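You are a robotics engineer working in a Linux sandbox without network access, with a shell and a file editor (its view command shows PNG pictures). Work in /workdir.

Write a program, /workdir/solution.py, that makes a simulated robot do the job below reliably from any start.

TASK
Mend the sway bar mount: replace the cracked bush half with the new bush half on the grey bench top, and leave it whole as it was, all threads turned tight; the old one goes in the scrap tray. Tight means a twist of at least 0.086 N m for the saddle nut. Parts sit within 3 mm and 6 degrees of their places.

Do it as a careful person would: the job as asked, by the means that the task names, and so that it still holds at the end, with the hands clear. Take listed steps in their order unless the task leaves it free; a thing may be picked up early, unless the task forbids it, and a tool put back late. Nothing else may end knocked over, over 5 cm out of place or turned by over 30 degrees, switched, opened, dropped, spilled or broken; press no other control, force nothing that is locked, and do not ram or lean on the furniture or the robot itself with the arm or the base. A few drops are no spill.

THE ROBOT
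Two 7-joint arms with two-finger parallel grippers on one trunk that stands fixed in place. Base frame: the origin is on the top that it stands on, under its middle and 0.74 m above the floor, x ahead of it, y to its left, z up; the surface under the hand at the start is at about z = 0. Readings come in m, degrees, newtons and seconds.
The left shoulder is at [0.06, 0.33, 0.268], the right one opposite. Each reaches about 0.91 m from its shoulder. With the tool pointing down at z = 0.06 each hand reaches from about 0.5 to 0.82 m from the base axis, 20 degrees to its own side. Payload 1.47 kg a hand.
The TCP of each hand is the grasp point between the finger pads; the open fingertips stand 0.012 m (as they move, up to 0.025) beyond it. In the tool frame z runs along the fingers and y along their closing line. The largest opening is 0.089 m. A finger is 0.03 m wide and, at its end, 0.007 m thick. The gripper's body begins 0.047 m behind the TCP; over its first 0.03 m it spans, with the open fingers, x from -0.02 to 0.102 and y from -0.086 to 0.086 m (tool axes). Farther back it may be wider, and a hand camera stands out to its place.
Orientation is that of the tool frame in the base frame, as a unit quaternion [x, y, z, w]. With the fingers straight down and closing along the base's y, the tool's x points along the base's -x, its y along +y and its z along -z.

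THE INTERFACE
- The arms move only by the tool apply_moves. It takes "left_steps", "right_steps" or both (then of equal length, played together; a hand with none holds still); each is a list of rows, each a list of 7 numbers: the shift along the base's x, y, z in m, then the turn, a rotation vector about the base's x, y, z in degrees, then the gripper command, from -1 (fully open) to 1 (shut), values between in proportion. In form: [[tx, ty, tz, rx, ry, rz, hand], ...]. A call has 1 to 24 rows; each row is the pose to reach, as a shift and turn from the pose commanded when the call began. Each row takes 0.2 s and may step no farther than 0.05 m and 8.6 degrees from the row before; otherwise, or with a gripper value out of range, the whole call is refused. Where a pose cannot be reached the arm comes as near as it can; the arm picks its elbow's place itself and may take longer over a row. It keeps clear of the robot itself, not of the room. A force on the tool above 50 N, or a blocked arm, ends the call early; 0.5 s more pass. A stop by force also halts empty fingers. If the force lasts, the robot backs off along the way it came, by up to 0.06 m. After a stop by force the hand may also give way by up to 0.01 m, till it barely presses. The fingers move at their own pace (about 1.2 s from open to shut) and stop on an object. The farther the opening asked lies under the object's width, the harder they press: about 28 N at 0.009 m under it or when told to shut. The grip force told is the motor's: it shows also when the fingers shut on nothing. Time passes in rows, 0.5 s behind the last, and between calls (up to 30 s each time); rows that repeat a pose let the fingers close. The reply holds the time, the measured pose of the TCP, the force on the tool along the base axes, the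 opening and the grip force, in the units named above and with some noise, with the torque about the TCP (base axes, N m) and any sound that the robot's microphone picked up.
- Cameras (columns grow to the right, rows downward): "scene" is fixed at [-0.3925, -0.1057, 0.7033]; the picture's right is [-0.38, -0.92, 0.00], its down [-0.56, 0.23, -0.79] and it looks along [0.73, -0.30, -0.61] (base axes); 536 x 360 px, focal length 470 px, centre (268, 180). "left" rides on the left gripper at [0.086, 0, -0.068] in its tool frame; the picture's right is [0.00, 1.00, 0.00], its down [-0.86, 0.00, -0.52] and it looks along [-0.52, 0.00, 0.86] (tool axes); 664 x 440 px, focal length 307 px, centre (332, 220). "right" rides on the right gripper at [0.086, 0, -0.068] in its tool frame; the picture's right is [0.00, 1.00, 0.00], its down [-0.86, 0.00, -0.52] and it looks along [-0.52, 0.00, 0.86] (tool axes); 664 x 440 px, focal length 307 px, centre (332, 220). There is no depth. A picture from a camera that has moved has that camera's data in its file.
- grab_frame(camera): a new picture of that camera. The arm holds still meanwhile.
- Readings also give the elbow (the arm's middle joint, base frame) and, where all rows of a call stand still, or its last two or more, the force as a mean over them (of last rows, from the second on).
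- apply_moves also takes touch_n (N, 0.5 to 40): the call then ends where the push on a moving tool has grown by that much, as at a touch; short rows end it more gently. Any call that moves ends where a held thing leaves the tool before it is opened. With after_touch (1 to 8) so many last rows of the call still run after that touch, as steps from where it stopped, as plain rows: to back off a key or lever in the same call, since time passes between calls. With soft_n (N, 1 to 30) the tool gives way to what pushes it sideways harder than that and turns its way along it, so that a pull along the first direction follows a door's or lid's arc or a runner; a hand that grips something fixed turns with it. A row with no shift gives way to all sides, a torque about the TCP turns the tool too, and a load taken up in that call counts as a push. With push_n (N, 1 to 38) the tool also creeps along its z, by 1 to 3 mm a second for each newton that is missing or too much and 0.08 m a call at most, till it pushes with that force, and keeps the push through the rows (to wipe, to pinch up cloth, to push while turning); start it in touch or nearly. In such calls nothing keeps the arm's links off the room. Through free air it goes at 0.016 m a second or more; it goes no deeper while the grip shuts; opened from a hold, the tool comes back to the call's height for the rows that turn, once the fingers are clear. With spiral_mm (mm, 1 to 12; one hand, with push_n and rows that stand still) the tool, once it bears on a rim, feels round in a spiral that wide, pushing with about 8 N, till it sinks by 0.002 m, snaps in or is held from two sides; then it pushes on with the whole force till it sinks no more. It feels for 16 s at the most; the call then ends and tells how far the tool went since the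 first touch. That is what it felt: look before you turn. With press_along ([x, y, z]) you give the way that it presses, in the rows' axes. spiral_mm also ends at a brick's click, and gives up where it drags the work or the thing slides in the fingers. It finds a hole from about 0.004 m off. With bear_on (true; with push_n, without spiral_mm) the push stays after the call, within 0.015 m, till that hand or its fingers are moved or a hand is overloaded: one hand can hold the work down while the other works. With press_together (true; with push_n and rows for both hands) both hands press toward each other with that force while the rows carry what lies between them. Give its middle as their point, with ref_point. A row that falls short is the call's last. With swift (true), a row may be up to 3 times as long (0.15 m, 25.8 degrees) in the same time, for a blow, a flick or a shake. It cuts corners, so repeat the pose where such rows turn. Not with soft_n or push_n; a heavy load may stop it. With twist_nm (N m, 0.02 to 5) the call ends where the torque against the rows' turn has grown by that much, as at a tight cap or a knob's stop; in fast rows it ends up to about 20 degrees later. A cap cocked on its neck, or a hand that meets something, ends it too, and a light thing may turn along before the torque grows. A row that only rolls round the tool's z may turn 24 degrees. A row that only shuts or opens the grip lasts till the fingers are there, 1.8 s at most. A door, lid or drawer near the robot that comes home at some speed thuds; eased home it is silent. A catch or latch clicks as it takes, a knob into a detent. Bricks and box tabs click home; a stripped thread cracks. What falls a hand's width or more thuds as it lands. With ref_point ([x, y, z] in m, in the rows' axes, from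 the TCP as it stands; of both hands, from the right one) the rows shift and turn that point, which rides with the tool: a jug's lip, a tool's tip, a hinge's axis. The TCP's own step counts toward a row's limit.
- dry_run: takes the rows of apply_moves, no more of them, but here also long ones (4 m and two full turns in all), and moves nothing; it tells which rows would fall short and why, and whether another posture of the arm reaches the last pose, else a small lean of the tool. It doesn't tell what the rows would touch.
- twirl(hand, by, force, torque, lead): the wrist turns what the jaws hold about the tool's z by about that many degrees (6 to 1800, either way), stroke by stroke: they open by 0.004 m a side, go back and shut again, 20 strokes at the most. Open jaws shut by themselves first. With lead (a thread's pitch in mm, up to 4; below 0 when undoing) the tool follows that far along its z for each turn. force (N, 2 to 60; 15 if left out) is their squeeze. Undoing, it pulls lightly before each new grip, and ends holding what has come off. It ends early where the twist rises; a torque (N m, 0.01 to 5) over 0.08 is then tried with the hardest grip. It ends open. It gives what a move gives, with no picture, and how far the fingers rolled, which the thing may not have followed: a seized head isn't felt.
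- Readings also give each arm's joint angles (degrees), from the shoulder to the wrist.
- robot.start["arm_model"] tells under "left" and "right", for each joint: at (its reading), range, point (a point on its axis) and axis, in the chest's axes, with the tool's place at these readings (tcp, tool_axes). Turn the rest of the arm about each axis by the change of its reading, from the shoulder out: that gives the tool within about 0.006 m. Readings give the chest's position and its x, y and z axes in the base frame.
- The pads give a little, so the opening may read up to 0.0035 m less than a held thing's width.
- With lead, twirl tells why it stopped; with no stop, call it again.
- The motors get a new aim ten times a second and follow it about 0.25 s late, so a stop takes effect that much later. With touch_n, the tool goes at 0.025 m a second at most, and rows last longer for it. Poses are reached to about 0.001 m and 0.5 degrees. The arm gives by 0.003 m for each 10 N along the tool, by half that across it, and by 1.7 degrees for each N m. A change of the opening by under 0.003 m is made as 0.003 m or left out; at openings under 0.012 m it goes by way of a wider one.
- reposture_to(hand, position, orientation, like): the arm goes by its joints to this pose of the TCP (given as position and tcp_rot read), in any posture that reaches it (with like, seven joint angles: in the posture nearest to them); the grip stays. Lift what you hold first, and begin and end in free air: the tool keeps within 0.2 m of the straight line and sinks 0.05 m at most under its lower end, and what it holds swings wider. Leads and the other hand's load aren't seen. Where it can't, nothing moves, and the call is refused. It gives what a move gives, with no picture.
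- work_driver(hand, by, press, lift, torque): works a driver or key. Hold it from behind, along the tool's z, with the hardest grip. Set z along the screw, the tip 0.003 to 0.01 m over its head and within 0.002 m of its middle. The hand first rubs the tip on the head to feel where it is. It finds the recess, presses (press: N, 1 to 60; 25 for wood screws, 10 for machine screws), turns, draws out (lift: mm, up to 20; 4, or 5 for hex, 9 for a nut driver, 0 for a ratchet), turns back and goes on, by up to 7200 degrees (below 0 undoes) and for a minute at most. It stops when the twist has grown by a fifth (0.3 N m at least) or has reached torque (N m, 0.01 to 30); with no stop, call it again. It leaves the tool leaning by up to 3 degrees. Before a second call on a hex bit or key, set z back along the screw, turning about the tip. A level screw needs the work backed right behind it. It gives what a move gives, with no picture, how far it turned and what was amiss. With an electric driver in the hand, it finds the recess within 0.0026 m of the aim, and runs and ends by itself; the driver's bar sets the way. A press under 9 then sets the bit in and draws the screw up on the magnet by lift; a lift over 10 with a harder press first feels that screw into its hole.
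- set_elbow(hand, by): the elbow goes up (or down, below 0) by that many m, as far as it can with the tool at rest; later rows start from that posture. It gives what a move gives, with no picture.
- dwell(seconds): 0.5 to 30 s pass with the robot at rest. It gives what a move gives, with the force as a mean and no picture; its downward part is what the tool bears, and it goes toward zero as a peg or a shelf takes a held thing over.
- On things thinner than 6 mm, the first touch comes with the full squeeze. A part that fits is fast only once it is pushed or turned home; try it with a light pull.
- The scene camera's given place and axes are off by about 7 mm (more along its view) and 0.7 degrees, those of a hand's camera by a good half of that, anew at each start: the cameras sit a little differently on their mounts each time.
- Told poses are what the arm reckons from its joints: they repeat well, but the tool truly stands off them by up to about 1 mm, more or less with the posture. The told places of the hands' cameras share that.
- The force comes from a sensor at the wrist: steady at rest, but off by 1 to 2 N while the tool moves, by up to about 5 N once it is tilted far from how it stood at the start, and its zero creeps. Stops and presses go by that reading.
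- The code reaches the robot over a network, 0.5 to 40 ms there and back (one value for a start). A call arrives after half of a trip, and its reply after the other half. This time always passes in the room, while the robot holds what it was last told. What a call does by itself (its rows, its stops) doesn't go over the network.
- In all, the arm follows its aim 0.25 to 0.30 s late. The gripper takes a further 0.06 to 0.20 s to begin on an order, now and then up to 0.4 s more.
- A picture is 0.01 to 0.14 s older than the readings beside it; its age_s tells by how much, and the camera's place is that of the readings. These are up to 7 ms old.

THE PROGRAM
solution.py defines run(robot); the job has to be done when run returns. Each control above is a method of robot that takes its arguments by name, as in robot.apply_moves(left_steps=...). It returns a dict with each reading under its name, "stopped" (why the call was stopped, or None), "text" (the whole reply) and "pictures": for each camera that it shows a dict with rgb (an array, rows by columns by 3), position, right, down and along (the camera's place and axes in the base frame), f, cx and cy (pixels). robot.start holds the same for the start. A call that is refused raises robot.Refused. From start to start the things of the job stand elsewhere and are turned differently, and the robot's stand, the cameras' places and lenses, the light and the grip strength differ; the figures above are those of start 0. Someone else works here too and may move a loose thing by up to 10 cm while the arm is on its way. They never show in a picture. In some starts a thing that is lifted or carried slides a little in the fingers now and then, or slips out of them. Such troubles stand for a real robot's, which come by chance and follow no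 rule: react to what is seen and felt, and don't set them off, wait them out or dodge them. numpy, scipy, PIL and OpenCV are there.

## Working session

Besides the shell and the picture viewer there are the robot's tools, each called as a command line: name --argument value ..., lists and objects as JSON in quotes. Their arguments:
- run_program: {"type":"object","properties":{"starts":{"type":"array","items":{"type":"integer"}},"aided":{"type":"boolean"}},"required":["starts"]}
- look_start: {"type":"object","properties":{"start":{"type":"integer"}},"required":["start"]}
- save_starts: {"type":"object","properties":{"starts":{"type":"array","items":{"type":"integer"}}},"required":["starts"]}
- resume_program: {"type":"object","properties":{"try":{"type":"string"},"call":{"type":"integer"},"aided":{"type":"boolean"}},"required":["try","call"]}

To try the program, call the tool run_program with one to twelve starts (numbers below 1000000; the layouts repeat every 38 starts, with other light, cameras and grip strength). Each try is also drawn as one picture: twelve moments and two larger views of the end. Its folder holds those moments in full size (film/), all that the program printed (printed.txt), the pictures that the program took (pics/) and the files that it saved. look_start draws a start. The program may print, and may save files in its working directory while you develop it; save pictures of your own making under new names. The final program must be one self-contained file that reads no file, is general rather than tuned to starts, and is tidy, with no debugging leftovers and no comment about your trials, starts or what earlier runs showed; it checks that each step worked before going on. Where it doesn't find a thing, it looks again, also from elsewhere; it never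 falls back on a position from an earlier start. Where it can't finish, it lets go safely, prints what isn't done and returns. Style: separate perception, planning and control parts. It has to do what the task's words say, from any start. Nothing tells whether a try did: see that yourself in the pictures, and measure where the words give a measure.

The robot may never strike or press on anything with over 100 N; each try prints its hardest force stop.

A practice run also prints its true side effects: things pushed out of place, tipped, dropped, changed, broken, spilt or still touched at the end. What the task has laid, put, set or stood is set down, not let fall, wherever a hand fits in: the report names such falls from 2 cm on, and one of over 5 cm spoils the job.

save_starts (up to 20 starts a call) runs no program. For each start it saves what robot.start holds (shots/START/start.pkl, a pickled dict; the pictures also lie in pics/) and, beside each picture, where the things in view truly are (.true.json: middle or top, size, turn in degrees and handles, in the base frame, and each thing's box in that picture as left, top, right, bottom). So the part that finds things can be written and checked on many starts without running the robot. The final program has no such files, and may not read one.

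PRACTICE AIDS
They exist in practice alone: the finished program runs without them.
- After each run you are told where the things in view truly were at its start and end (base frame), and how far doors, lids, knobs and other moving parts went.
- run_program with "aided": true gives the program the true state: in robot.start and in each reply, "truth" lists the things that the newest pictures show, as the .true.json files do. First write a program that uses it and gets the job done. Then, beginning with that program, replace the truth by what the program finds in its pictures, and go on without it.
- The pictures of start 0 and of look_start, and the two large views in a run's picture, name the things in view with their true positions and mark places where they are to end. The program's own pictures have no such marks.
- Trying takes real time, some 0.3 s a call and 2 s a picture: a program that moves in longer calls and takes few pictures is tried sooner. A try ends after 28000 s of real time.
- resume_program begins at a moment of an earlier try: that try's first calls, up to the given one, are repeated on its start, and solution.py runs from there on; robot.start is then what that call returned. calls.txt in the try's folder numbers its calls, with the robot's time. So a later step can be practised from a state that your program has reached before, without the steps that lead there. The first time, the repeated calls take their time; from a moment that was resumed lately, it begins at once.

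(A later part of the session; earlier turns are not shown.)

```bash
cd /workdir && cat src/b_solids.py src/d_vision.py
```

```text
# ---------------------------------------------------------------------------- solids

COLOURS = [None, 'red', 'brown', 'brass', 'yellow', 'dark']


def cross2(a, b):
    return a[..., 0] * b[..., 1] - a[..., 1] * b[..., 0]


def spread(length, spacing):
    """Shares of a length, about one spacing apart."""
    count = max(1, round(length / spacing))
    return (np.arange(count) + 0.5) / count


def arc(radius, first, last, count, centre=(0.0, 0.0)):
    angles = np.radians(np.linspace(first, last, count))
    return list(np.column_stack([np.cos(angles), np.sin(angles)]) * radius + centre)


def circle(radius, centre=(0.0, 0.0), count=20):
    return arc(radius, 0, 360, count + 1, centre)[:-1]


def hexagon(across_flats, first=0.0, centre=(0.0, 0.0)):
    return arc(across_flats / math.sqrt(3), first, first + 300, 6, centre)


def mirrored(half):
    """A whole outline from its half with positive first coordinates."""
    return list(half) + [(-a, b) for a, b in reversed(half) if abs(a) > 1e-9]


def rectangle(half_x, half_y):
    return mirrored([(half_x, -half_y), (half_x, half_y)])


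class Prism:
    """An outline drawn out along one axis. Holes are outlines that show on its two ends."""

    def __init__(self, outline, axis, span, colour=None, holes=()):
        outline = np.array(outline, float)
        anticlockwise = cross2(outline, np.roll(outline, -1, 0)).sum() > 0
        self.outline = outline if anticlockwise else outline[::-1]
        self.sides = np.roll(self.outline, -1, 0) - self.outline
        self.axis, self.order = axis, {'x': [1, 2, 0], 'y': [0, 2, 1], 'z': [0, 1, 2]}[axis]
        self.span = sorted(span)
        self.colour = colour
        self.holes = [np.array(hole) for hole in holes]
        self.box = np.column_stack([[outline.min(0), outline.max(0)], self.span])

    def scaled(self, factors):
        factors = factors[self.order]
        return Prism(self.outline * factors[:2], self.axis, np.multiply(self.span, factors[2]), self.colour)

    def lift(self, flat, along):
        flat, along = np.atleast_2d(flat), np.atleast_1d(along)
        points = np.empty((max(len(flat), len(along)), 3))
        points[:, self.order[:2]] = flat
        points[:, self.order[2]] = along
        return points

    def corners(self):
        return np.vstack([self.lift(self.outline, end) for end in self.span])

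    def meets(self, starts, ends):
        """Which of these straight pieces lie partly inside."""
        start = starts[:, self.order]
        run = (ends - starts)[:, self.order] + [1.3e-9, 1.7e-9, 1.1e-9]
        shares = (self.box[:, None] - start) / run
        first = np.maximum(shares.min(0).max(1), 0)
        last = np.minimum(shares.max(0).min(1), 1)
        hit = last > first
        if hit.any():
            run = run[hit, None, :2]
            offset = self.outline - start[hit, None, :2]
            slant = cross2(run, self.sides) + 1e-30
            on_side, on_run = cross2(offset, run) / slant, cross2(offset, self.sides) / slant
            ahead = (on_side >= 0) & (on_side < 1) & (on_run > first[hit, None] - 1e-7)
            hit[hit] = (ahead & (on_run < last[hit, None])).any(1) | (ahead.sum(1) % 2 == 1)
        return hit

    def side_normals(self):
        return self.sides[:, ::-1] * [1, -1] / np.linalg.norm(self.sides, axis=1)[:, None]

    def edges(self, spacing):
        """Points on the edges, with the edge's direction and the normals of its two faces."""
        normals = self.side_normals()
        low, high = self.span
        runs = []
        for k, corner in enumerate(self.outline):
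            along = low + (high - low) * spread(high - low, spacing)
            runs.append((self.lift(corner, along), self.lift((0, 0), 1),
                         self.lift(normals[k - 1], 0), self.lift(normals[k], 0)))
        for ring in [self.outline] + self.holes:
            for k, (corner, side) in enumerate(zip(ring, np.roll(ring, -1, 0) - ring)):
                length = np.linalg.norm(side)
                flat = corner + np.outer(spread(length, spacing), side)
                for end, outward in ((low, -1), (high, 1)):
                    cap = self.lift((0, 0), outward)
                    wall = self.lift(normals[k], 0) if ring is self.outline else cap
                    runs.append((self.lift(flat, end), self.lift(side / length, 0), cap, wall))
        return np.concatenate([np.stack(np.broadcast_arrays(*run), 1) for run in runs])

    def faces(self, spacing):
        """Points on the faces, with their normals."""
        low, high = self.span
        along = low + (high - low) * spread(high - low, spacing)
        runs = []
        for corner, side, normal in zip(self.outline, self.sides, self.side_normals()):
            for share in spread(np.linalg.norm(side), spacing):
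                runs.append((self.lift(corner + share * side, along), self.lift(normal, 0)))
        size = self.box[1] - self.box[0]
        grid = np.array([(a, b) for a in spread(size[0], spacing) for b in spread(size[1], spacing)])
        grid = self.box[0, :2] + grid * size[:2]
        middle = self.lift(grid, (low + high) / 2)
        grid = grid[self.meets(middle, middle)]
        for hole in self.holes:
            centre = hole.mean(0)
            grid = grid[np.linalg.norm(grid - centre, axis=1) > np.linalg.norm(hole[0] - centre)]
        if len(grid):
            runs += [(self.lift(grid, end), self.lift((0, 0), way)) for end, way in ((low, -1), (high, 1))]
        return np.concatenate([np.stack(np.broadcast_arrays(*run), 1) for run in runs])


class Hull:
    """The convex cover of some points."""

    def __init__(self, points):
        hull = ConvexHull(points)
        self.corners = points[hull.vertices]
        self.planes = np.unique(hull.equations.round(5), axis=0)
        self.radius = np.linalg.norm(self.corners, axis=1).max()
        self.middle = (points.min(0) + points.max(0)) / 2
        self.pieces = [self]


class Shape(Hull):
    """A rigid thing made of prisms, with sample points on its edges and faces."""

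    def __init__(self, prisms, spacing):
        super().__init__(np.vstack([prism.corners() for prism in prisms]))
        self.prisms = prisms
        self.pieces = [Hull(prism.corners()) for prism in prisms]
        edges = np.concatenate([prism.edges(spacing) for prism in prisms])
        point, first, second = edges[:, 0], edges[:, 2], edges[:, 3]
        covered = [self.holds(point + 4e-4 * out - 1e-4 * back) for out, back in
                   ((first, second), (second, first), (first + second, 0 * first))]
        self.edges = edges[~(covered[0] | covered[1] | covered[2])]
        likeness = (self.edges[:, 2] * self.edges[:, 3]).sum(1)
        self.sharp = (likeness < 0.9) | (likeness > 0.9999)
        faces = [prism.faces(1.6 * spacing) for prism in prisms]
        colours = np.repeat([COLOURS.index(prism.colour) for prism in prisms], [len(f) for f in faces])
        faces = np.concatenate(faces)
        outside = ~self.holds(faces[:, 0] + 4e-4 * faces[:, 1])
        self.faces, self.colours = faces[outside], colours[outside]

    def meets(self, starts, ends):
        return np.any([prism.meets(starts, ends) for prism in self.prisms], axis=0)

    def holds(self, points):
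        return self.meets(points, points)

    def squashed(self, axis, factor):
        return Shape([prism.scaled(1 + (factor - 1) * np.abs(axis)) for prism in self.prisms], 0.003)

    def resting(self, position, frame):
        """Its pose when it lies, so turned, with its middle over this point of a level surface."""
        return pose_of(position - at_height(frame @ self.middle, (self.corners @ frame[2]).min()), frame)


class Assembly(Shape):
    """Several shapes, each with its pose, taken as one."""

    def __init__(self, members):
        Hull.__init__(self, np.vstack([placed(pose, shape.corners) for shape, pose in members]))
        self.members = [(shape, np.linalg.inv(pose)) for shape, pose in members]
        self.edges = np.concatenate([self.carried(shape.edges, pose) for shape, pose in members])
        self.faces = np.concatenate([self.carried(shape.faces, pose) for shape, pose in members])
        self.sharp = np.concatenate([shape.sharp for shape, _ in members])
        self.colours = np.concatenate([shape.colours for shape, _ in members])

    @staticmethod
    def carried(samples, pose):
        samples = samples @ pose[:3, :3].T
        samples[:, 0] += pose[:3, 3]
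        return samples

    def meets(self, starts, ends):
        return np.any([shape.meets(placed(back, starts), placed(back, ends)) for shape, back in self.members], axis=0)
# ---------------------------------------------------------------------------- perception: pictures

BINS = 8


def unit(vectors):
    return vectors / (np.linalg.norm(vectors, axis=-1, keepdims=True) + 1e-12)


def ramp(values, low, high):
    return np.clip((values - low) / (high - low), 0, 1)


def colour_maps(rgb):
    """How much each pixel looks like each of COLOURS, with the bench taken as grey."""
    logs = np.log(cv2.GaussianBlur(rgb.astype(np.float32), (0, 0), 1.0) + 6)
    light = logs.mean(2)
    warm, yellow = logs[..., 0] - logs[..., 1], logs[..., 1] - logs[..., 2]
    plain = (light > np.percentile(light, 40)) & (np.abs(warm) < 0.35) & (np.abs(yellow) < 0.35)
    if plain.any():
        warm, yellow = warm - np.median(warm[plain]), yellow - np.median(yellow[plain])
        light = light - np.median(light[plain])
    golden = ramp(yellow, 0.2, 0.4) * ramp(yellow - warm, 0.0, 0.15)
    red = ramp(warm, 0.33, 0.5) * ramp(warm - yellow, 0.05, 0.25)
    maps = {None: 0 * light, 'red': red, 'brass': golden, 'yellow': golden * ramp(yellow, 0.5, 0.8),
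            'brown': ramp(warm, 0.04, 0.12) * (1 - red) * (1 - golden),
            'dark': ramp(-light, 0.3, 0.6) * (1 - red) * (1 - golden)}
    return np.stack([maps[colour] for colour in COLOURS]).astype(np.float32)


class Picture:
    """A picture with its camera's place, its edges and its colours."""

    def __init__(self, shot, camera_error=None, blockers=()):
        self.rgb = np.ascontiguousarray(shot['rgb'], np.uint8)
        axes = np.column_stack([shot['right'], shot['down'], shot['along']])
        self.told = pose_of(shot['position'], Rot.from_matrix(axes).as_matrix())
        self.pose = self.told if camera_error is None else self.told @ camera_error
        self.focal = float(shot['f'])
        self.centre = np.array([shot['cx'], shot['cy']]) - 0.5
        self.size = np.array(self.rgb.shape[1::-1])
        self.blockers = list(blockers)
        self.colours = colour_maps(self.rgb)
        shade = cv2.GaussianBlur(np.sqrt(self.rgb.astype(np.float32) + 8), (0, 0), 0.8)
        self.slopes = [cv2.Sobel(shade, cv2.CV_32F, *way, scale=0.125) for way in ((1, 0), (0, 1))]
        self.grain = max(0.02, float(np.median(np.hypot(*self.slopes).mean(2))))
        self.gaps = self.edge_distances()

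    @property
    def eye(self):
        return self.pose[:3, 3]

    def edge_distances(self):
        """For each direction of an edge, how far each pixel is from such an edge."""
        sx, sy = self.slopes
        xx, xy, yy = (sx * sx).mean(2), (sx * sy).mean(2), (sy * sy).mean(2)
        angle = 0.5 * np.arctan2(2 * xy, xx - yy)
        strength = 1000 * np.sqrt(xx + yy)
        low = 1000 * max(0.06, 2.2 * self.grain)
        self.edges = cv2.Canny((strength * np.cos(angle)).astype(np.int16),
                               (strength * np.sin(angle)).astype(np.int16), low, 2 * low, L2gradient=True) > 0
        way = angle / np.pi * BINS
        return np.stack([cv2.distanceTransform((~self.edges | (np.abs(wrap(way - k, BINS)) > 1.1)).astype(np.uint8),
                                               cv2.DIST_L2, 3) for k in range(BINS)])

    def project(self, points):
        local = (points - self.eye) @ self.pose[:3, :3]
        return self.centre + self.focal * local[..., :2] / np.maximum(local[..., 2:], 1e-3)

    def on_level(self, pixels, z):
        """Where the rays through these pixels meet a level plane."""
        flat = (np.asarray(pixels) - self.centre) / self.focal
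        rays = np.concatenate([flat, np.ones_like(flat[..., :1])], -1) @ self.pose[:3, :3].T
        return self.eye + rays * (z - self.eye[2]) / np.minimum(rays[..., 2:], -1e-3)

    def read(self, layers, layer, pixels):
        column, row = np.moveaxis(np.clip(pixels + 0.5, 0, self.size - 1).astype(int), -1, 0)
        return layers[layer, row, column]

    def shows(self, points, bodies=()):
        """Which points are in the picture and behind none of these (shape, pose) pairs or the fingers."""
        pixels = self.project(points)
        seen = ((pixels > 2) & (pixels < self.size - 3)).all(1)
        for shape, pose in list(bodies) + self.blockers:
            back = np.linalg.inv(pose)
            starts, eye = placed(back, points[seen]), placed(back, self.eye)
            share = np.clip((starts * (starts - eye)).sum(1) / ((starts - eye) ** 2).sum(1), 0, 1)
            near = np.linalg.norm(starts + share[:, None] * (eye - starts), axis=1) < shape.radius
            if near.any():
                seen[np.flatnonzero(seen)[near]] = ~shape.meets(starts[near], eye)
        return seen

    def outline(self, shape, pose, others=()):
        """The points of a shape's edges that should show, and the edges' directions."""
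        points = placed(pose, shape.edges[:, 0])
        way, first, second = np.moveaxis(shape.edges[:, 1:] @ pose[:3, :3].T, 1, 0)
        sight = unit(self.eye - points)
        fronts = ((first * sight).sum(1) > 0).astype(int) + ((second * sight).sum(1) > 0)
        keep = ((fronts == 1) | (fronts == 2) & shape.sharp) & (np.abs((way * sight).sum(1)) < 0.95)
        lifted = points + 8e-4 * sight + 1.5e-4 * (first + second)
        keep[keep] = self.shows(lifted[keep], [(shape, pose), *others])
        return points[keep], way[keep]

    def surface(self, shape, pose, others=()):
        """The points of a shape's coloured faces that should show, and their colours."""
        points, normals = placed(pose, shape.faces[:, 0]), shape.faces[:, 1] @ pose[:3, :3].T
        keep = ((normals * unit(self.eye - points)).sum(1) > 0.25) & (shape.colours > 0)
        keep[keep] = self.shows((points + 4e-4 * normals)[keep], [(shape, pose), *others])
        return points[keep], shape.colours[keep]

    def across(self, points, ways):
        """The pixels of edge points and the picture's directions across those edges."""
        pixels = self.project(points)
        return pixels, unit(self.project(points + 1e-4 * ways) - pixels)[..., ::-1] * [1, -1]

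    def edge_gaps(self, pixels, normals):
        bins = np.round(np.arctan2(normals[..., 1], normals[..., 0]) / np.pi * BINS).astype(int) % BINS
        return self.read(self.gaps, bins, pixels)

    def match(self, points, ways, reach):
        """Looks across each edge point for the picture's edge, up to reach pixels away.

        Gives how far off it is, how that changes with the point's place, and how sure it is.
        """
        pixels, normals = self.across(points, ways)
        steps = np.arange(-math.ceil(reach) - 1, math.ceil(reach) + 1.1, 0.5)
        track = (pixels[:, None] + steps[:, None] * normals[:, None]).astype(np.float32)
        slope = 0
        for aside in (-1, 0, 1):
            line = track + (aside * normals[:, None, ::-1] * [1, -1]).astype(np.float32)
            for k in (0, 1):
                taken = cv2.remap(self.slopes[k], line, None, cv2.INTER_CUBIC, borderMode=cv2.BORDER_REPLICATE)
                slope = slope + taken * normals[:, k, None, None] / 3
        strength = np.sqrt((slope ** 2).mean(2))
        before, here, after = strength[:, :-2], strength[:, 1:-1], strength[:, 2:]
        sure = (here >= before) * (here > after) * ramp(here, 1.5 * self.grain, 0.2 + 2 * self.grain)
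        best = np.arange(len(points)), (sure * (1 + 0.3 * here) * np.exp(-(steps[1:-1] / reach) ** 2)).argmax(1)
        bend = np.minimum(before[best] - 2 * here[best] + after[best], -1e-6)
        offsets = steps[1:-1][best[1]] + np.clip(0.25 * (before[best] - after[best]) / bend, -0.25, 0.25)
        depths = (points - self.eye) @ self.pose[:3, 2]
        inward = -(normals * (pixels - self.centre)).sum(1) / self.focal
        pulls = np.column_stack([normals, inward]) @ self.pose[:3, :3].T * (self.focal / depths)[:, None]
        return offsets, pulls, sure[best] / (1 + (2.5 * offsets / reach) ** 2) ** 2
```

```bash
cd /workdir && cat src/e_fit.py src/f_plan.py; cat devnote.py; cat resume.py; cat ed.py
```

```text
# ---------------------------------------------------------------------------- perception: poses

SURE = 0.55  # the least score of a true sighting
LYING = np.array([0.01, 0.01, 2e-4, 0.002, 0.002, 0.2])  # how far a pose may shift and turn in a fit
ROLLING = np.array([0.01, 0.01, 2e-4, 0.002, 0.1, 0.2])
LOOSE = np.array([0.01, 0.01, 0.01, 0.2, 0.2, 0.2])


class Sighting(NamedTuple):
    pose: np.ndarray
    edges: float           # the share of its edges that show where they should
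    colour: float          # the share of its faces that have their colour
    count: int             # how many edge points were in view
    firmness: np.ndarray   # how well shifts and turns are fixed: the inverse of their covariance

    @property
    def score(self):
        return (self.edges + 0.5 * self.colour) / 1.5 * min(1.0, self.count / 60)


def difference(first, second):
    """The shift and turn (radians) from one pose to another, as nudged takes them."""
    return np.concatenate([second[:3, 3] - first[:3, 3], np.radians(turn_between(first, second))])


def agreement(shape, pose, pictures, others, shifts, tolerance, most=200):
    """For each shift of the pose: how well edges and colours agree, and how many edge points show."""
    edges, colours = [], []
    for picture in pictures:
        points, ways = picture.outline(shape, pose, others)
        if len(points) < 5:
            continue
        skip = 1 + len(points) // most
        pixels = max(1.3, tolerance * picture.focal / np.linalg.norm(points.mean(0) - picture.eye))
        normals = picture.across(points[::skip], ways[::skip])[1]
        gaps = picture.edge_gaps(picture.project(points[::skip] + shifts[:, None]), normals)
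        edges.append((np.exp(-0.5 * (gaps / pixels) ** 2).sum(1) * skip, gaps.shape[1] * skip))
        points, layers = picture.surface(shape, pose, others)
        skip = 1 + len(points) // most
        hits = picture.read(picture.colours, layers[::skip], picture.project(points[::skip] + shifts[:, None]))
        colours.append((hits.sum(1) * skip, hits.shape[1] * skip))
    count, coloured = (sum(n for _, n in pairs) for pairs in (edges, colours))
    edge = sum((hit for hit, _ in edges), np.zeros(len(shifts))) / max(count, 1)
    return edge, sum(hit for hit, _ in colours) / coloured if coloured else edge, count


def refine(shape, pose, pictures, others, slack, axes=UPRIGHT, reach=6.0):
    """Draws a pose onto the pictures' edges. Slack is how far it may shift and turn along the given axes."""
    both = np.kron(np.eye(2), axes)
    first, prior = pose, both @ np.diag(slack ** -2.0) @ both.T
    for pixels in np.geomspace(reach, 2.0, 4):
        outlines = [(picture, *picture.outline(shape, pose, others)) for picture in pictures]
        start = pose
        for _ in range(5):
            firmness, drive = np.zeros((6, 6)), -prior @ difference(first, pose)
            since = pose @ np.linalg.inv(start)
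            for picture, points, ways in outlines:
                if len(points):
                    points = placed(since, points)
                    offsets, pulls, weights = picture.match(points, ways @ since[:3, :3].T, pixels)
                    rows = np.hstack([pulls, np.cross(points - pose[:3, 3], pulls)])
                    firmness += rows.T @ (rows * weights[:, None]) * 0.5
                    drive += rows.T @ (weights * offsets) * 0.5
            step = np.linalg.solve(firmness + prior, drive)
            pose = nudged(pose, step)
            if np.linalg.norm(step[:3]) + shape.radius * np.linalg.norm(step[3:]) < 1e-4:
                break
    edges, colour, count = agreement(shape, pose, pictures, others, np.zeros((1, 3)), 0.0, 1000)
    return Sighting(pose, edges[0], colour[0], count, firmness)


def lattice(extents, step, axes=UPRIGHT):
    """Shifts along the axes, up to these extents either way."""
    runs = [np.arange(-round(extent / step), round(extent / step) + 1) * step for extent in extents]
    return np.stack(np.meshgrid(*runs), -1).reshape(-1, 3) @ axes.T


def rank(shape, guesses, pictures, others, shifts, step):
    """The guessed poses, each moved by its best shift, the best first."""
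    ranked = []
    for guess in guesses:
        edges, colour, count = agreement(shape, guess, pictures, others, shifts, 0.7 * step)
        scores = (edges + 0.5 * colour) * min(1.0, count / 60)
        ranked.append((scores.max(), pose_of(guess[:3, 3] + shifts[scores.argmax()], guess[:3, :3])))
    return [pose for _, pose in sorted(ranked, key=lambda entry: -entry[0])]


def search(shape, guesses, pictures, others, shifts, step, slack, axes=UPRIGHT, tries=4):
    """The best sighting near any of the guessed poses."""
    ranked = rank(shape, guesses, pictures, others, shifts, step)
    scale = max(picture.focal / np.linalg.norm(ranked[0][:3, 3] - picture.eye) for picture in pictures)
    reach = float(np.clip(1.2 * step * scale, 3.0, 10.0))
    return max((refine(shape, pose, pictures, others, slack, axes, reach) for pose in ranked[:tries]),
               key=lambda sighting: sighting.score)


def swung(shape, pose, axis, angles):
    """The pose turned about the thing's middle by each of these angles."""
    middle = placed(pose, shape.middle)
    turns = [Rot.from_rotvec(np.radians(angle) * axis).as_matrix() for angle in angles]
    return [pose_of(middle + turn @ (pose[:3, 3] - middle), turn @ pose[:3, :3]) for turn in turns]


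def search_step(shape):
    return float(np.clip(shape.radius / 14, 0.0012, 0.006))


def find_near(kind, guess, pictures, others, slack=LYING, extent=0.006):
    """The thing where it is expected, give or take a little."""
    step = search_step(kind.shape)
    angles = range(-30, 30, 10) if kind is NUT else (0, -5, 5)
    guesses = swung(kind.shape, guess, UP, angles)
    axes = turned('z', bearing(guess[:, 0]))
    return search(kind.shape, guesses, pictures, others, lattice((extent, extent, 0), step), step, slack, axes, 2)


def find_in_space(shape, guess, pictures, others):
    """The thing about where it is expected, with its height and lean, from views of two sides."""
    step = search_step(shape)
    return search(shape, [guess], pictures, others, lattice([2.5 * step] * 3, step), step, LOOSE)


def find_askew(shape, guesses, pictures, others):
    """The thing near one of these poses, however it leans there, from views of two sides."""
    for angle, spacing, count in ((30, 3.0, 4), (15, 2.0, 2), (7, 1.0, 2)):
        step = spacing * search_step(shape)
        turns = lattice([angle] * 3, angle)
        guesses = [swung(shape, guess, unit(turn), [np.linalg.norm(turn)])[0] for guess in guesses for turn in turns]
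        guesses = rank(shape, guesses, pictures, others, lattice([count * step] * 3, step), step)[:4]
    return search(shape, guesses, pictures, others, np.zeros((1, 3)), step, LOOSE)


def find_on_stud(seat, pictures, others):
    """A nut at any height on its stud."""
    guesses = swung(NUT.shape, seat, UP, range(-30, 30, 10))
    shifts = lattice((0.001, 0.001, 0.005), 0.001) + 0.004 * UP
    slack = np.array([6e-4, 6e-4, 0.004, 0.002, 0.002, 0.2])
    rough = search(NUT.shape, guesses, pictures, others, shifts, 0.001, slack, tries=2).pose
    centred = pose_of(at_height(seat[:3, 3], rough[2, 3]), rough[:3, :3])
    return refine(NUT.shape, centred, pictures, others, slack, reach=4.0)


def find_held(shape, guess, picture, others):
    """The thing between the fingers, where it may have slid and swivelled.

    One picture does not tell a small thing's depth and tilt, so those are left as they are thought to be.
    """
    axes, step = picture.tool[:3, :3], search_step(shape)
    firm = search(shape, [guess], [picture], others, lattice((0.003, 0, 0), step, axes), step,
                  np.array([0.002, 5e-4, 2e-4, 0.01, 0.01, 0.02]), axes)
    if shape.radius < 0.02:
        angles, extents, slack = (0, -15, 15, -30, 30), (0.012, 0, 0), [0.003, 5e-4, 2e-4, 0.01, 0.01, 0.02]
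    else:
        angles, extents, slack = range(-35, 36, 5), (0.012, 0, 0.012), [0.006, 5e-4, 0.004, 0.02, 0.2, 0.02]
    slid = search(shape, swung(shape, guess, axes[:, 1], angles), [picture], others, lattice(extents, step, axes),
                  step, np.array(slack), axes, 3)
    return slid if slid.score > firm.score + (0.12 if shape.radius < 0.02 else 0.06) else firm


def covered(picture, bodies):
    """The pixels that these bodies or the fingers may fill."""
    mask = np.zeros(picture.rgb.shape[:2], np.uint8)
    outlines = [(shape.corners, pose) for shape, pose in bodies]
    outlines += [(prism.corners(), pose) for shape, pose in picture.blockers for prism in shape.prisms]
    for corners, pose in outlines:
        points = placed(pose, corners)
        ahead = (points - picture.eye) @ picture.pose[:3, 2] > 0.01
        if ahead.sum() > 2:
            cv2.fillConvexPoly(mask, cv2.convexHull(picture.project(points[ahead]).astype(np.int32)), 1)
    return cv2.dilate(mask, np.ones((5, 5), np.uint8)) > 0


def likely_places(kind, pictures, masks, centre, extent, count):
    """Places on the bench where the thing's colour, or for a grey thing edges, gather."""
    cell = 0.003
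    grid = lattice((extent, extent, 0), cell) + at_height(centre, np.ptp(kind.shape.corners[:, 2]) * 0.6)
    side = round(math.sqrt(len(grid)))
    total, views = np.zeros(len(grid)), np.zeros(len(grid))
    for picture in pictures:
        if kind.colour:
            evidence = picture.colours[COLOURS.index(kind.colour)]
        else:
            plain = cv2.dilate(picture.colours[1:5].max(0), np.ones((5, 5), np.uint8)) < 0.7
            evidence = cv2.dilate(picture.edges.astype(np.float32), np.ones((3, 3), np.uint8)) * plain
        pixels = picture.project(grid)
        seen = ((pixels > 0) & (pixels < picture.size - 1)).all(1)
        seen &= ~picture.read(covered(picture, masks)[None], 0, pixels)
        total += seen * picture.read(evidence[None], 0, pixels)
        views += seen
    density = (total / np.maximum(views, 1)).reshape(side, side)
    width = min(kind.shape.radius, 0.06) / cell
    density = ndimage.gaussian_filter(density, 0.4 * width) - ndimage.gaussian_filter(density, 1.2 * width)
    peaks = np.flatnonzero((density == ndimage.maximum_filter(density, 5)) & (density > 0.03))
    return [at_height(grid[k], 0) for k in peaks[np.argsort(-density.flat[peaks])][:count]]


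def find_lying(kind, pictures, others, places):
    """The best sighting of the thing, turned any way, near one of these places on a level surface."""
    shape, step = kind.shape, 1.3 * search_step(kind.shape)
    shifts = lattice((0.4 * shape.radius + 0.004, 0.4 * shape.radius + 0.004, 0), step)
    sightings = []
    for place in places:
        near = [picture for picture in pictures if picture.shows(place[None] + 0.02 * UP)[0]]
        guesses = []
        for rest in kind.rests:
            period = 360 // sum(abs((rest @ twin @ rest.T)[2, 2] - 1) < 1e-3 for twin in kind.twins)
            guesses += [shape.resting(place, turned('z', yaw) @ rest) for yaw in range(0, period, 12)]
        if near:
            sightings.append(search(shape, guesses, near, others, shifts, step, LYING))
    return max(sightings, key=lambda sighting: sighting.score, default=None)


def find_leaflet(pictures, mount, others):
    """The leaflet stands beyond the mount and faces it, roughly."""
    shape = KINDS['leaflet'].shape
    guesses = [mount @ pose_of((x, y, 0), turned('z', yaw))
               for x in (-0.24, -0.08, 0.08, 0.24) for y in (0.22, 0.38) for yaw in range(-32, 33, 4)]
    shifts = lattice((0.084, 0.084, 0), 0.012, mount[:3, :3])
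    return search(shape, guesses, pictures, others, shifts, 0.012, LYING * [3, 3, 10, 3, 3, 1], tries=6)


def calibrate(views, mount, camera_error):
    """The mount's pose and the hand camera's error that best explain (picture, sighting) pairs."""
    spreads = np.array([0.02, 0.02, 1e-4, 0.002, 0.002, 0.2] + [0.004] * 3 + [0.008] * 3)
    wobble = np.diag(np.array([1.5e-4] * 3 + [0.0015] * 3) ** 2)
    roots = [np.linalg.cholesky(np.linalg.inv(np.linalg.inv(seen.firmness + np.eye(6)) + wobble)).T
             for _, seen in views]
    level = pose_of(at_height(mount[:3, 3], 0), turned('z', bearing(mount[:, 0])))

    def unpack(values):
        return nudged(level, values[:6] * spreads[:6]), nudged(np.eye(4), values[6:] * spreads[6:])

    def errors(values):
        pose, error = unpack(values)
        return np.concatenate([values] + [
            root @ difference(seen.pose, picture.pose @ np.linalg.inv(picture.told @ error) @ pose)
            for (picture, seen), root in zip(views, roots)])

    first = np.concatenate([np.zeros(6), difference(np.eye(4), camera_error)]) / spreads
    return unpack(least_squares(errors, first, loss='soft_l1', f_scale=3.0).x)
# ---------------------------------------------------------------------------- planning: paths

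def tool_yaw(pose):
    """The yaw of a tool that points more or less down, taken from its closing line."""
    return bearing(pose[:3, 1]) + 90


def raised(pose, by):
    return pose_of(pose[:3, 3] + by * UP, pose[:3, :3])


def spun(pose, pivot, angle):
    """A pose turned about the plumb line through a point."""
    return pose_of(pivot, turned('z', angle)) @ pose_of(-pivot) @ pose


def sweep(pose, pivot, angle, step=24.0, rise=0.0):
    """The poses after this one on a screw about the plumb line through a point."""
    shares = np.linspace(0, 1, 1 + math.ceil(abs(angle) / step))[1:]
    return [raised(spun(pose, pivot, share * angle), share * rise) for share in shares]


def rolled(tool, angle):
    """A tool pose turned about the tool's own axis, anticlockwise as seen from above."""
    return tool @ pose_of((0, 0, 0), turned('z', -angle))


def rolling(tool, angle, step=24.0):
    return [rolled(tool, part) for part in np.linspace(0, angle, 1 + math.ceil(abs(angle) / step - 1e-6))[1:]]


def between(first, second, share):
    return nudged(first, share * difference(first, second))


def filled(poses, step, angle):
    """The poses after the first, with as many in between as keep the steps this small."""
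    rows = []
    for first, second in zip(poses, poses[1:]):
        change = difference(first, second)
        count = max(1, math.ceil(max(np.linalg.norm(change[:3]) / step, math.degrees(np.linalg.norm(change[3:])) / angle)))
        rows += [between(first, second, (k + 1) / count) for k in range(count)]
    return rows


def thinned(poses, most=24):
    """The few poses after the first that trace the same path."""
    poses = list(poses)
    while len(poses) > 2:
        points = np.array([pose[:3, 3] for pose in poses])
        frames = Rot.from_matrix(np.array([pose[:3, :3] for pose in poses]))
        chords = points[2:] - points[:-2]
        shares = ((points[1:-1] - points[:-2]) * chords).sum(1) / ((chords ** 2).sum(1) + 1e-12)
        bends = np.linalg.norm(points[:-2] + np.clip(shares, 0, 1)[:, None] * chords - points[1:-1], axis=1)
        turns = (frames[2:] * frames[:-2].inv()).magnitude()
        losses = bends + 0.002 * turns + (turns > 1.6)
        if len(poses) <= most + 1 and losses.min() > 0.002:
            break
        del poses[1 + losses.argmin()]
    return poses[1:]


def hand_balls(opening):
    """Balls (x, y, z, radius) in the tool's frame that hold the fingers, the gripper, its camera and the wrist."""
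    tip, side = tip_reach(opening) - 0.004, opening / 2 + 0.0055
    balls = [(x, way * side, tip, 0.005) for x in (-0.012, 0, 0.012) for way in (-1, 1)]
    balls += [(0, way * (side + 0.0095), tip - 0.03, 0.016) for way in (-1, 1)]
    balls += [(0, y, -0.066, 0.024) for y in (-0.064, -0.03, 0, 0.03, 0.064)]
    balls += [(0.085, y, z, 0.024) for y in (-0.025, 0.025) for z in (-0.068, -0.1)]
    balls += [(x, y, -0.26, 0.065) for x, y in circle(0.1, count=8)]
    return np.array(balls + [(0, 0, -0.12, 0.055), (0, 0, -0.19, 0.06)])


def shape_balls(shape, pose):
    points = placed(pose, np.vstack([shape.corners, shape.faces[::5, 0]]))
    return np.column_stack([points, np.zeros(len(points))])


def lifts_needed(poses, balls, bodies, margin):
    """How far each pose has to be raised for its balls to pass over the bench and the bodies' hulls by a margin."""
    points = np.array([placed(pose, balls[:, :3]) for pose in poses])
    lifts = (balls[:, 3] + margin - points[..., 2]).max(1)
    for shape, pose in bodies:
        near = np.linalg.norm((points - pose[:3, 3])[..., :2], axis=2) < shape.radius + balls[:, 3] + 2 * margin
        normals = shape.planes[:, :3] @ pose[:3, :3].T
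        room = (np.broadcast_to(balls[:, 3], near.shape)[near] + margin)[:, None] - shape.planes[:, 3] \
            - (points[near] - pose[:3, 3]) @ normals.T
        slopes = np.where(np.abs(normals[:, 2]) < 1e-4, 1e-4, normals[:, 2])
        top = np.where(slopes > 0, room / slopes, np.inf).min(1)
        bottom = np.where(slopes < 0, room / slopes, -np.inf).max(1)
        needs = np.full(near.shape, -np.inf)
        needs[near] = np.where(top > bottom, top, -np.inf)
        lifts = np.maximum(lifts, needs.max(1))
    return lifts


def ground_tracks(column, start, goal):
    """Ways over the bench from one point to another that keep off the arm's own column."""
    (near, first), (far, last) = [(np.linalg.norm((p - column)[:2]), bearing(p - column)) for p in (start, goal)]
    last = first + wrap(last - first)
    corners = [[]]
    if abs(last - first) > 10:
        corners += [[(radius, first), (radius, last)] for radius in (min(near, far), max(near, far), 0.19, 0.3)]
    for via in corners:
        stops = np.array([(near, first), *via, (far, last)])
        track = [stops[0]]
        for a, b in zip(stops, stops[1:]):
            length = math.hypot(b[0] - a[0], math.radians(b[1] - a[1]) * max(a[0], b[0]))
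            track += list(np.linspace(a, b, 1 + math.ceil(length / 0.012))[1:])
        yield np.array(track)


def level_route(arm, start, wound, goal, track):
    """Poses along a track that roll the hand the way that unwinds it."""
    roll = arm.mirror * (arm.strain(goal) - wound)
    count = max(len(track), 2 + int(abs(roll) / 8))
    shares = np.linspace(0, 1, count)
    radii, bearings = (np.interp(shares, np.linspace(0, 1, len(track)), track[:, k]) for k in (0, 1))
    leans = [pose_of((0, 0, pose[2, 3]), pointing_down(tool_yaw(pose)).T @ pose[:3, :3]) for pose in (start, goal)]
    route = []
    for share, radius, azimuth in zip(shares, radii, bearings):
        lean = between(*leans, share)
        yaw = tool_yaw(start) + azimuth - bearings[0] + share * roll
        route.append(pose_of(arm.column + radius * heading(azimuth) + lean[:3, 3], pointing_down(yaw) @ lean[:3, :3]))
    return route


def routes(arm, start, wound, goal, needs, posts=(), berth=0.0):
    """Paths from one tool pose to above another, the best first.

    Needs tells how far poses have to be raised. The paths keep a berth from the posts, or what their ends have.
    """
    found = []
    for track in ground_tracks(arm.column, start[:3, 3], goal[:3, 3]):
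        route = level_route(arm, start, wound, goal, track)
        gaps = [np.linalg.norm([pose[:2, 3] - post[:2] for pose in route], axis=1) for post in posts]
        if all(gap.min() > min(berth, gap[0], gap[-1]) - 0.003 for gap in gaps):
            lifts = ndimage.maximum_filter1d(np.maximum(needs(route), 0), 3)
            found.append((lifts.max() + 0.002 * len(track), [raised(pose, lift) for pose, lift in zip(route, lifts)]))
    return [route for _, route in sorted(found, key=lambda entry: entry[0])]
import time as _time
_LOG=open('log.txt','w'); _T0=_time.time()
def note(*items):
    out=[]
    if items[0]=='STEP':
        import pickle; job,index=items[-2:]; items=items[:-2]+(index,)
        pickle.dump(dict(poses=job.scene.poses,seats=job.scene.seats,err=job.scene.camera_error,posture=job.arm.posture,mounts=job.arm.camera_mounts,aim=job.arm.aim,asked=job.arm.asked,clock=job.arm.reply['clock']),open(f'state{index}.pkl','wb'))
    for i in items:
        if isinstance(i,Sighting): i='%s y%.1f t%.1f e%.2f c%.2f n%d s%.2f'%(i.pose[:3,3].round(4),bearing(i.pose[:,0]),math.degrees(math.acos(np.clip(i.pose[2,2],-1,1))),i.edges,i.colour,i.count,i.score)
        elif isinstance(i,np.ndarray): i=i.round(4 if np.abs(i).max()<.6 else 1).tolist()
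        elif isinstance(i,float): i=round(i,4)
        out.append(str(i))
    print(' '.join(out),file=_LOG,flush=True)
    if items[0] in ('MISHAP',): print(' '.join(out))
_play=Arm.play
def _logged(self,*a,**k):
    o=_play(self,*a,**k)
    if o not in ('done','touch','twist'): note('!!',o,self.reply['stopped'],[v for key,v in self.reply.items() if 'reach' in key])
    for key in self.reply:
        if 'sound' in key or 'heard' in key: note('sound',self.reply[key])
    return o
Arm.play=_logged
_can=Arm.can_follow
def _canlog(self,poses):
    poses=list(poses); box=[]; robot=self.robot
    class Spy:
        Refused=robot.Refused
        def dry_run(s,**k):
            try: r=robot.dry_run(**k)
            except robot.Refused as e: box.append('REFUSED '+str(e)); raise
            box.append(r['text']); return r
    self.robot=Spy()
    try: ok=_can(self,poses)
    finally: self.robot=robot
    if not ok: note('no:',poses[-1][:3,3],round(self.strain(poses[-1])),box[0][:260].replace('\n',' '))
    return ok
Arm.can_follow=_canlog
_pic=Arm.picture
def _piclog(self,*a,**k):
    p=_pic(self,*a,**k); note('pic t=%.1f real=%.0f'%(self.reply['clock'],_time.time()-_T0)); return p
Arm.picture=_piclog
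"""resume.py RUN STEP : builds solution.py that goes on from that step; prints the call number"""
import sys,glob,pickle,os,re
d=glob.glob(f'runs/{sys.argv[1]}*')[0]; k=int(sys.argv[2]); st=pickle.load(open(f'{d}/state{k}.pkl','rb'))
calls=[(int(l.split()[0]),float(l.split()[1]),l.split()[3]) for l in open(d+'/calls.txt')]
c=[n for n,t,w in calls if t<=st['clock']+.051 and w!='grab_frame' and w!='dry_run'][-1]
open('/tmp/res.py','w').write(f'''
_steps=Job.steps
def _resumed(job):
    import pickle; st=pickle.loads({pickle.dumps(st)!r})
    job.scene.poses,job.scene.seats,job.scene.camera_error=st['poses'],st['seats'],st['err']
    job.arm.posture,job.arm.camera_mounts,job.arm.aim,job.arm.asked=st['posture'],st['mounts'],st['aim'],st['asked']
    return [(w,(f if {k}<=i<{sys.argv[3] if len(sys.argv)>3 else 99} else (lambda:None))) for i,(w,f) in enumerate(_steps(job))]
Job.steps=_resumed
_init=Arm.__init__
def _arm_init(self,robot,side):
    if 'arm_model' not in robot.start:
        robot.start['arm_model']={{'right':{{'point':[[.06,-.33,0]]}},'left':{{'point':[[.06,.33,0]]}}}}; robot.start.setdefault('chest position',[0,0,.268])
    _init(self,robot,side)
Arm.__init__=_arm_init
''')
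os.system('./build.sh devnote.py /tmp/res.py'); print(os.path.basename(d),'call',c)
def sub(f,a,b,n=1):
    f='/workdir/src/'+f if '/' not in f else f
    s=open(f).read(); assert s.count(a)>=1,(f,a[:60]); open(f,'w').write(s.replace(a,b) if n==0 else s.replace(a,b,n))
def between(f,a,b,new):
    """replaces from the text a up to (not including) the text b"""
    f='/workdir/src/'+f; s=open(f).read(); i=s.index(a); j=s.index(b,i+1) if b else len(s); open(f,'w').write(s[:i]+new+s[j:])
```

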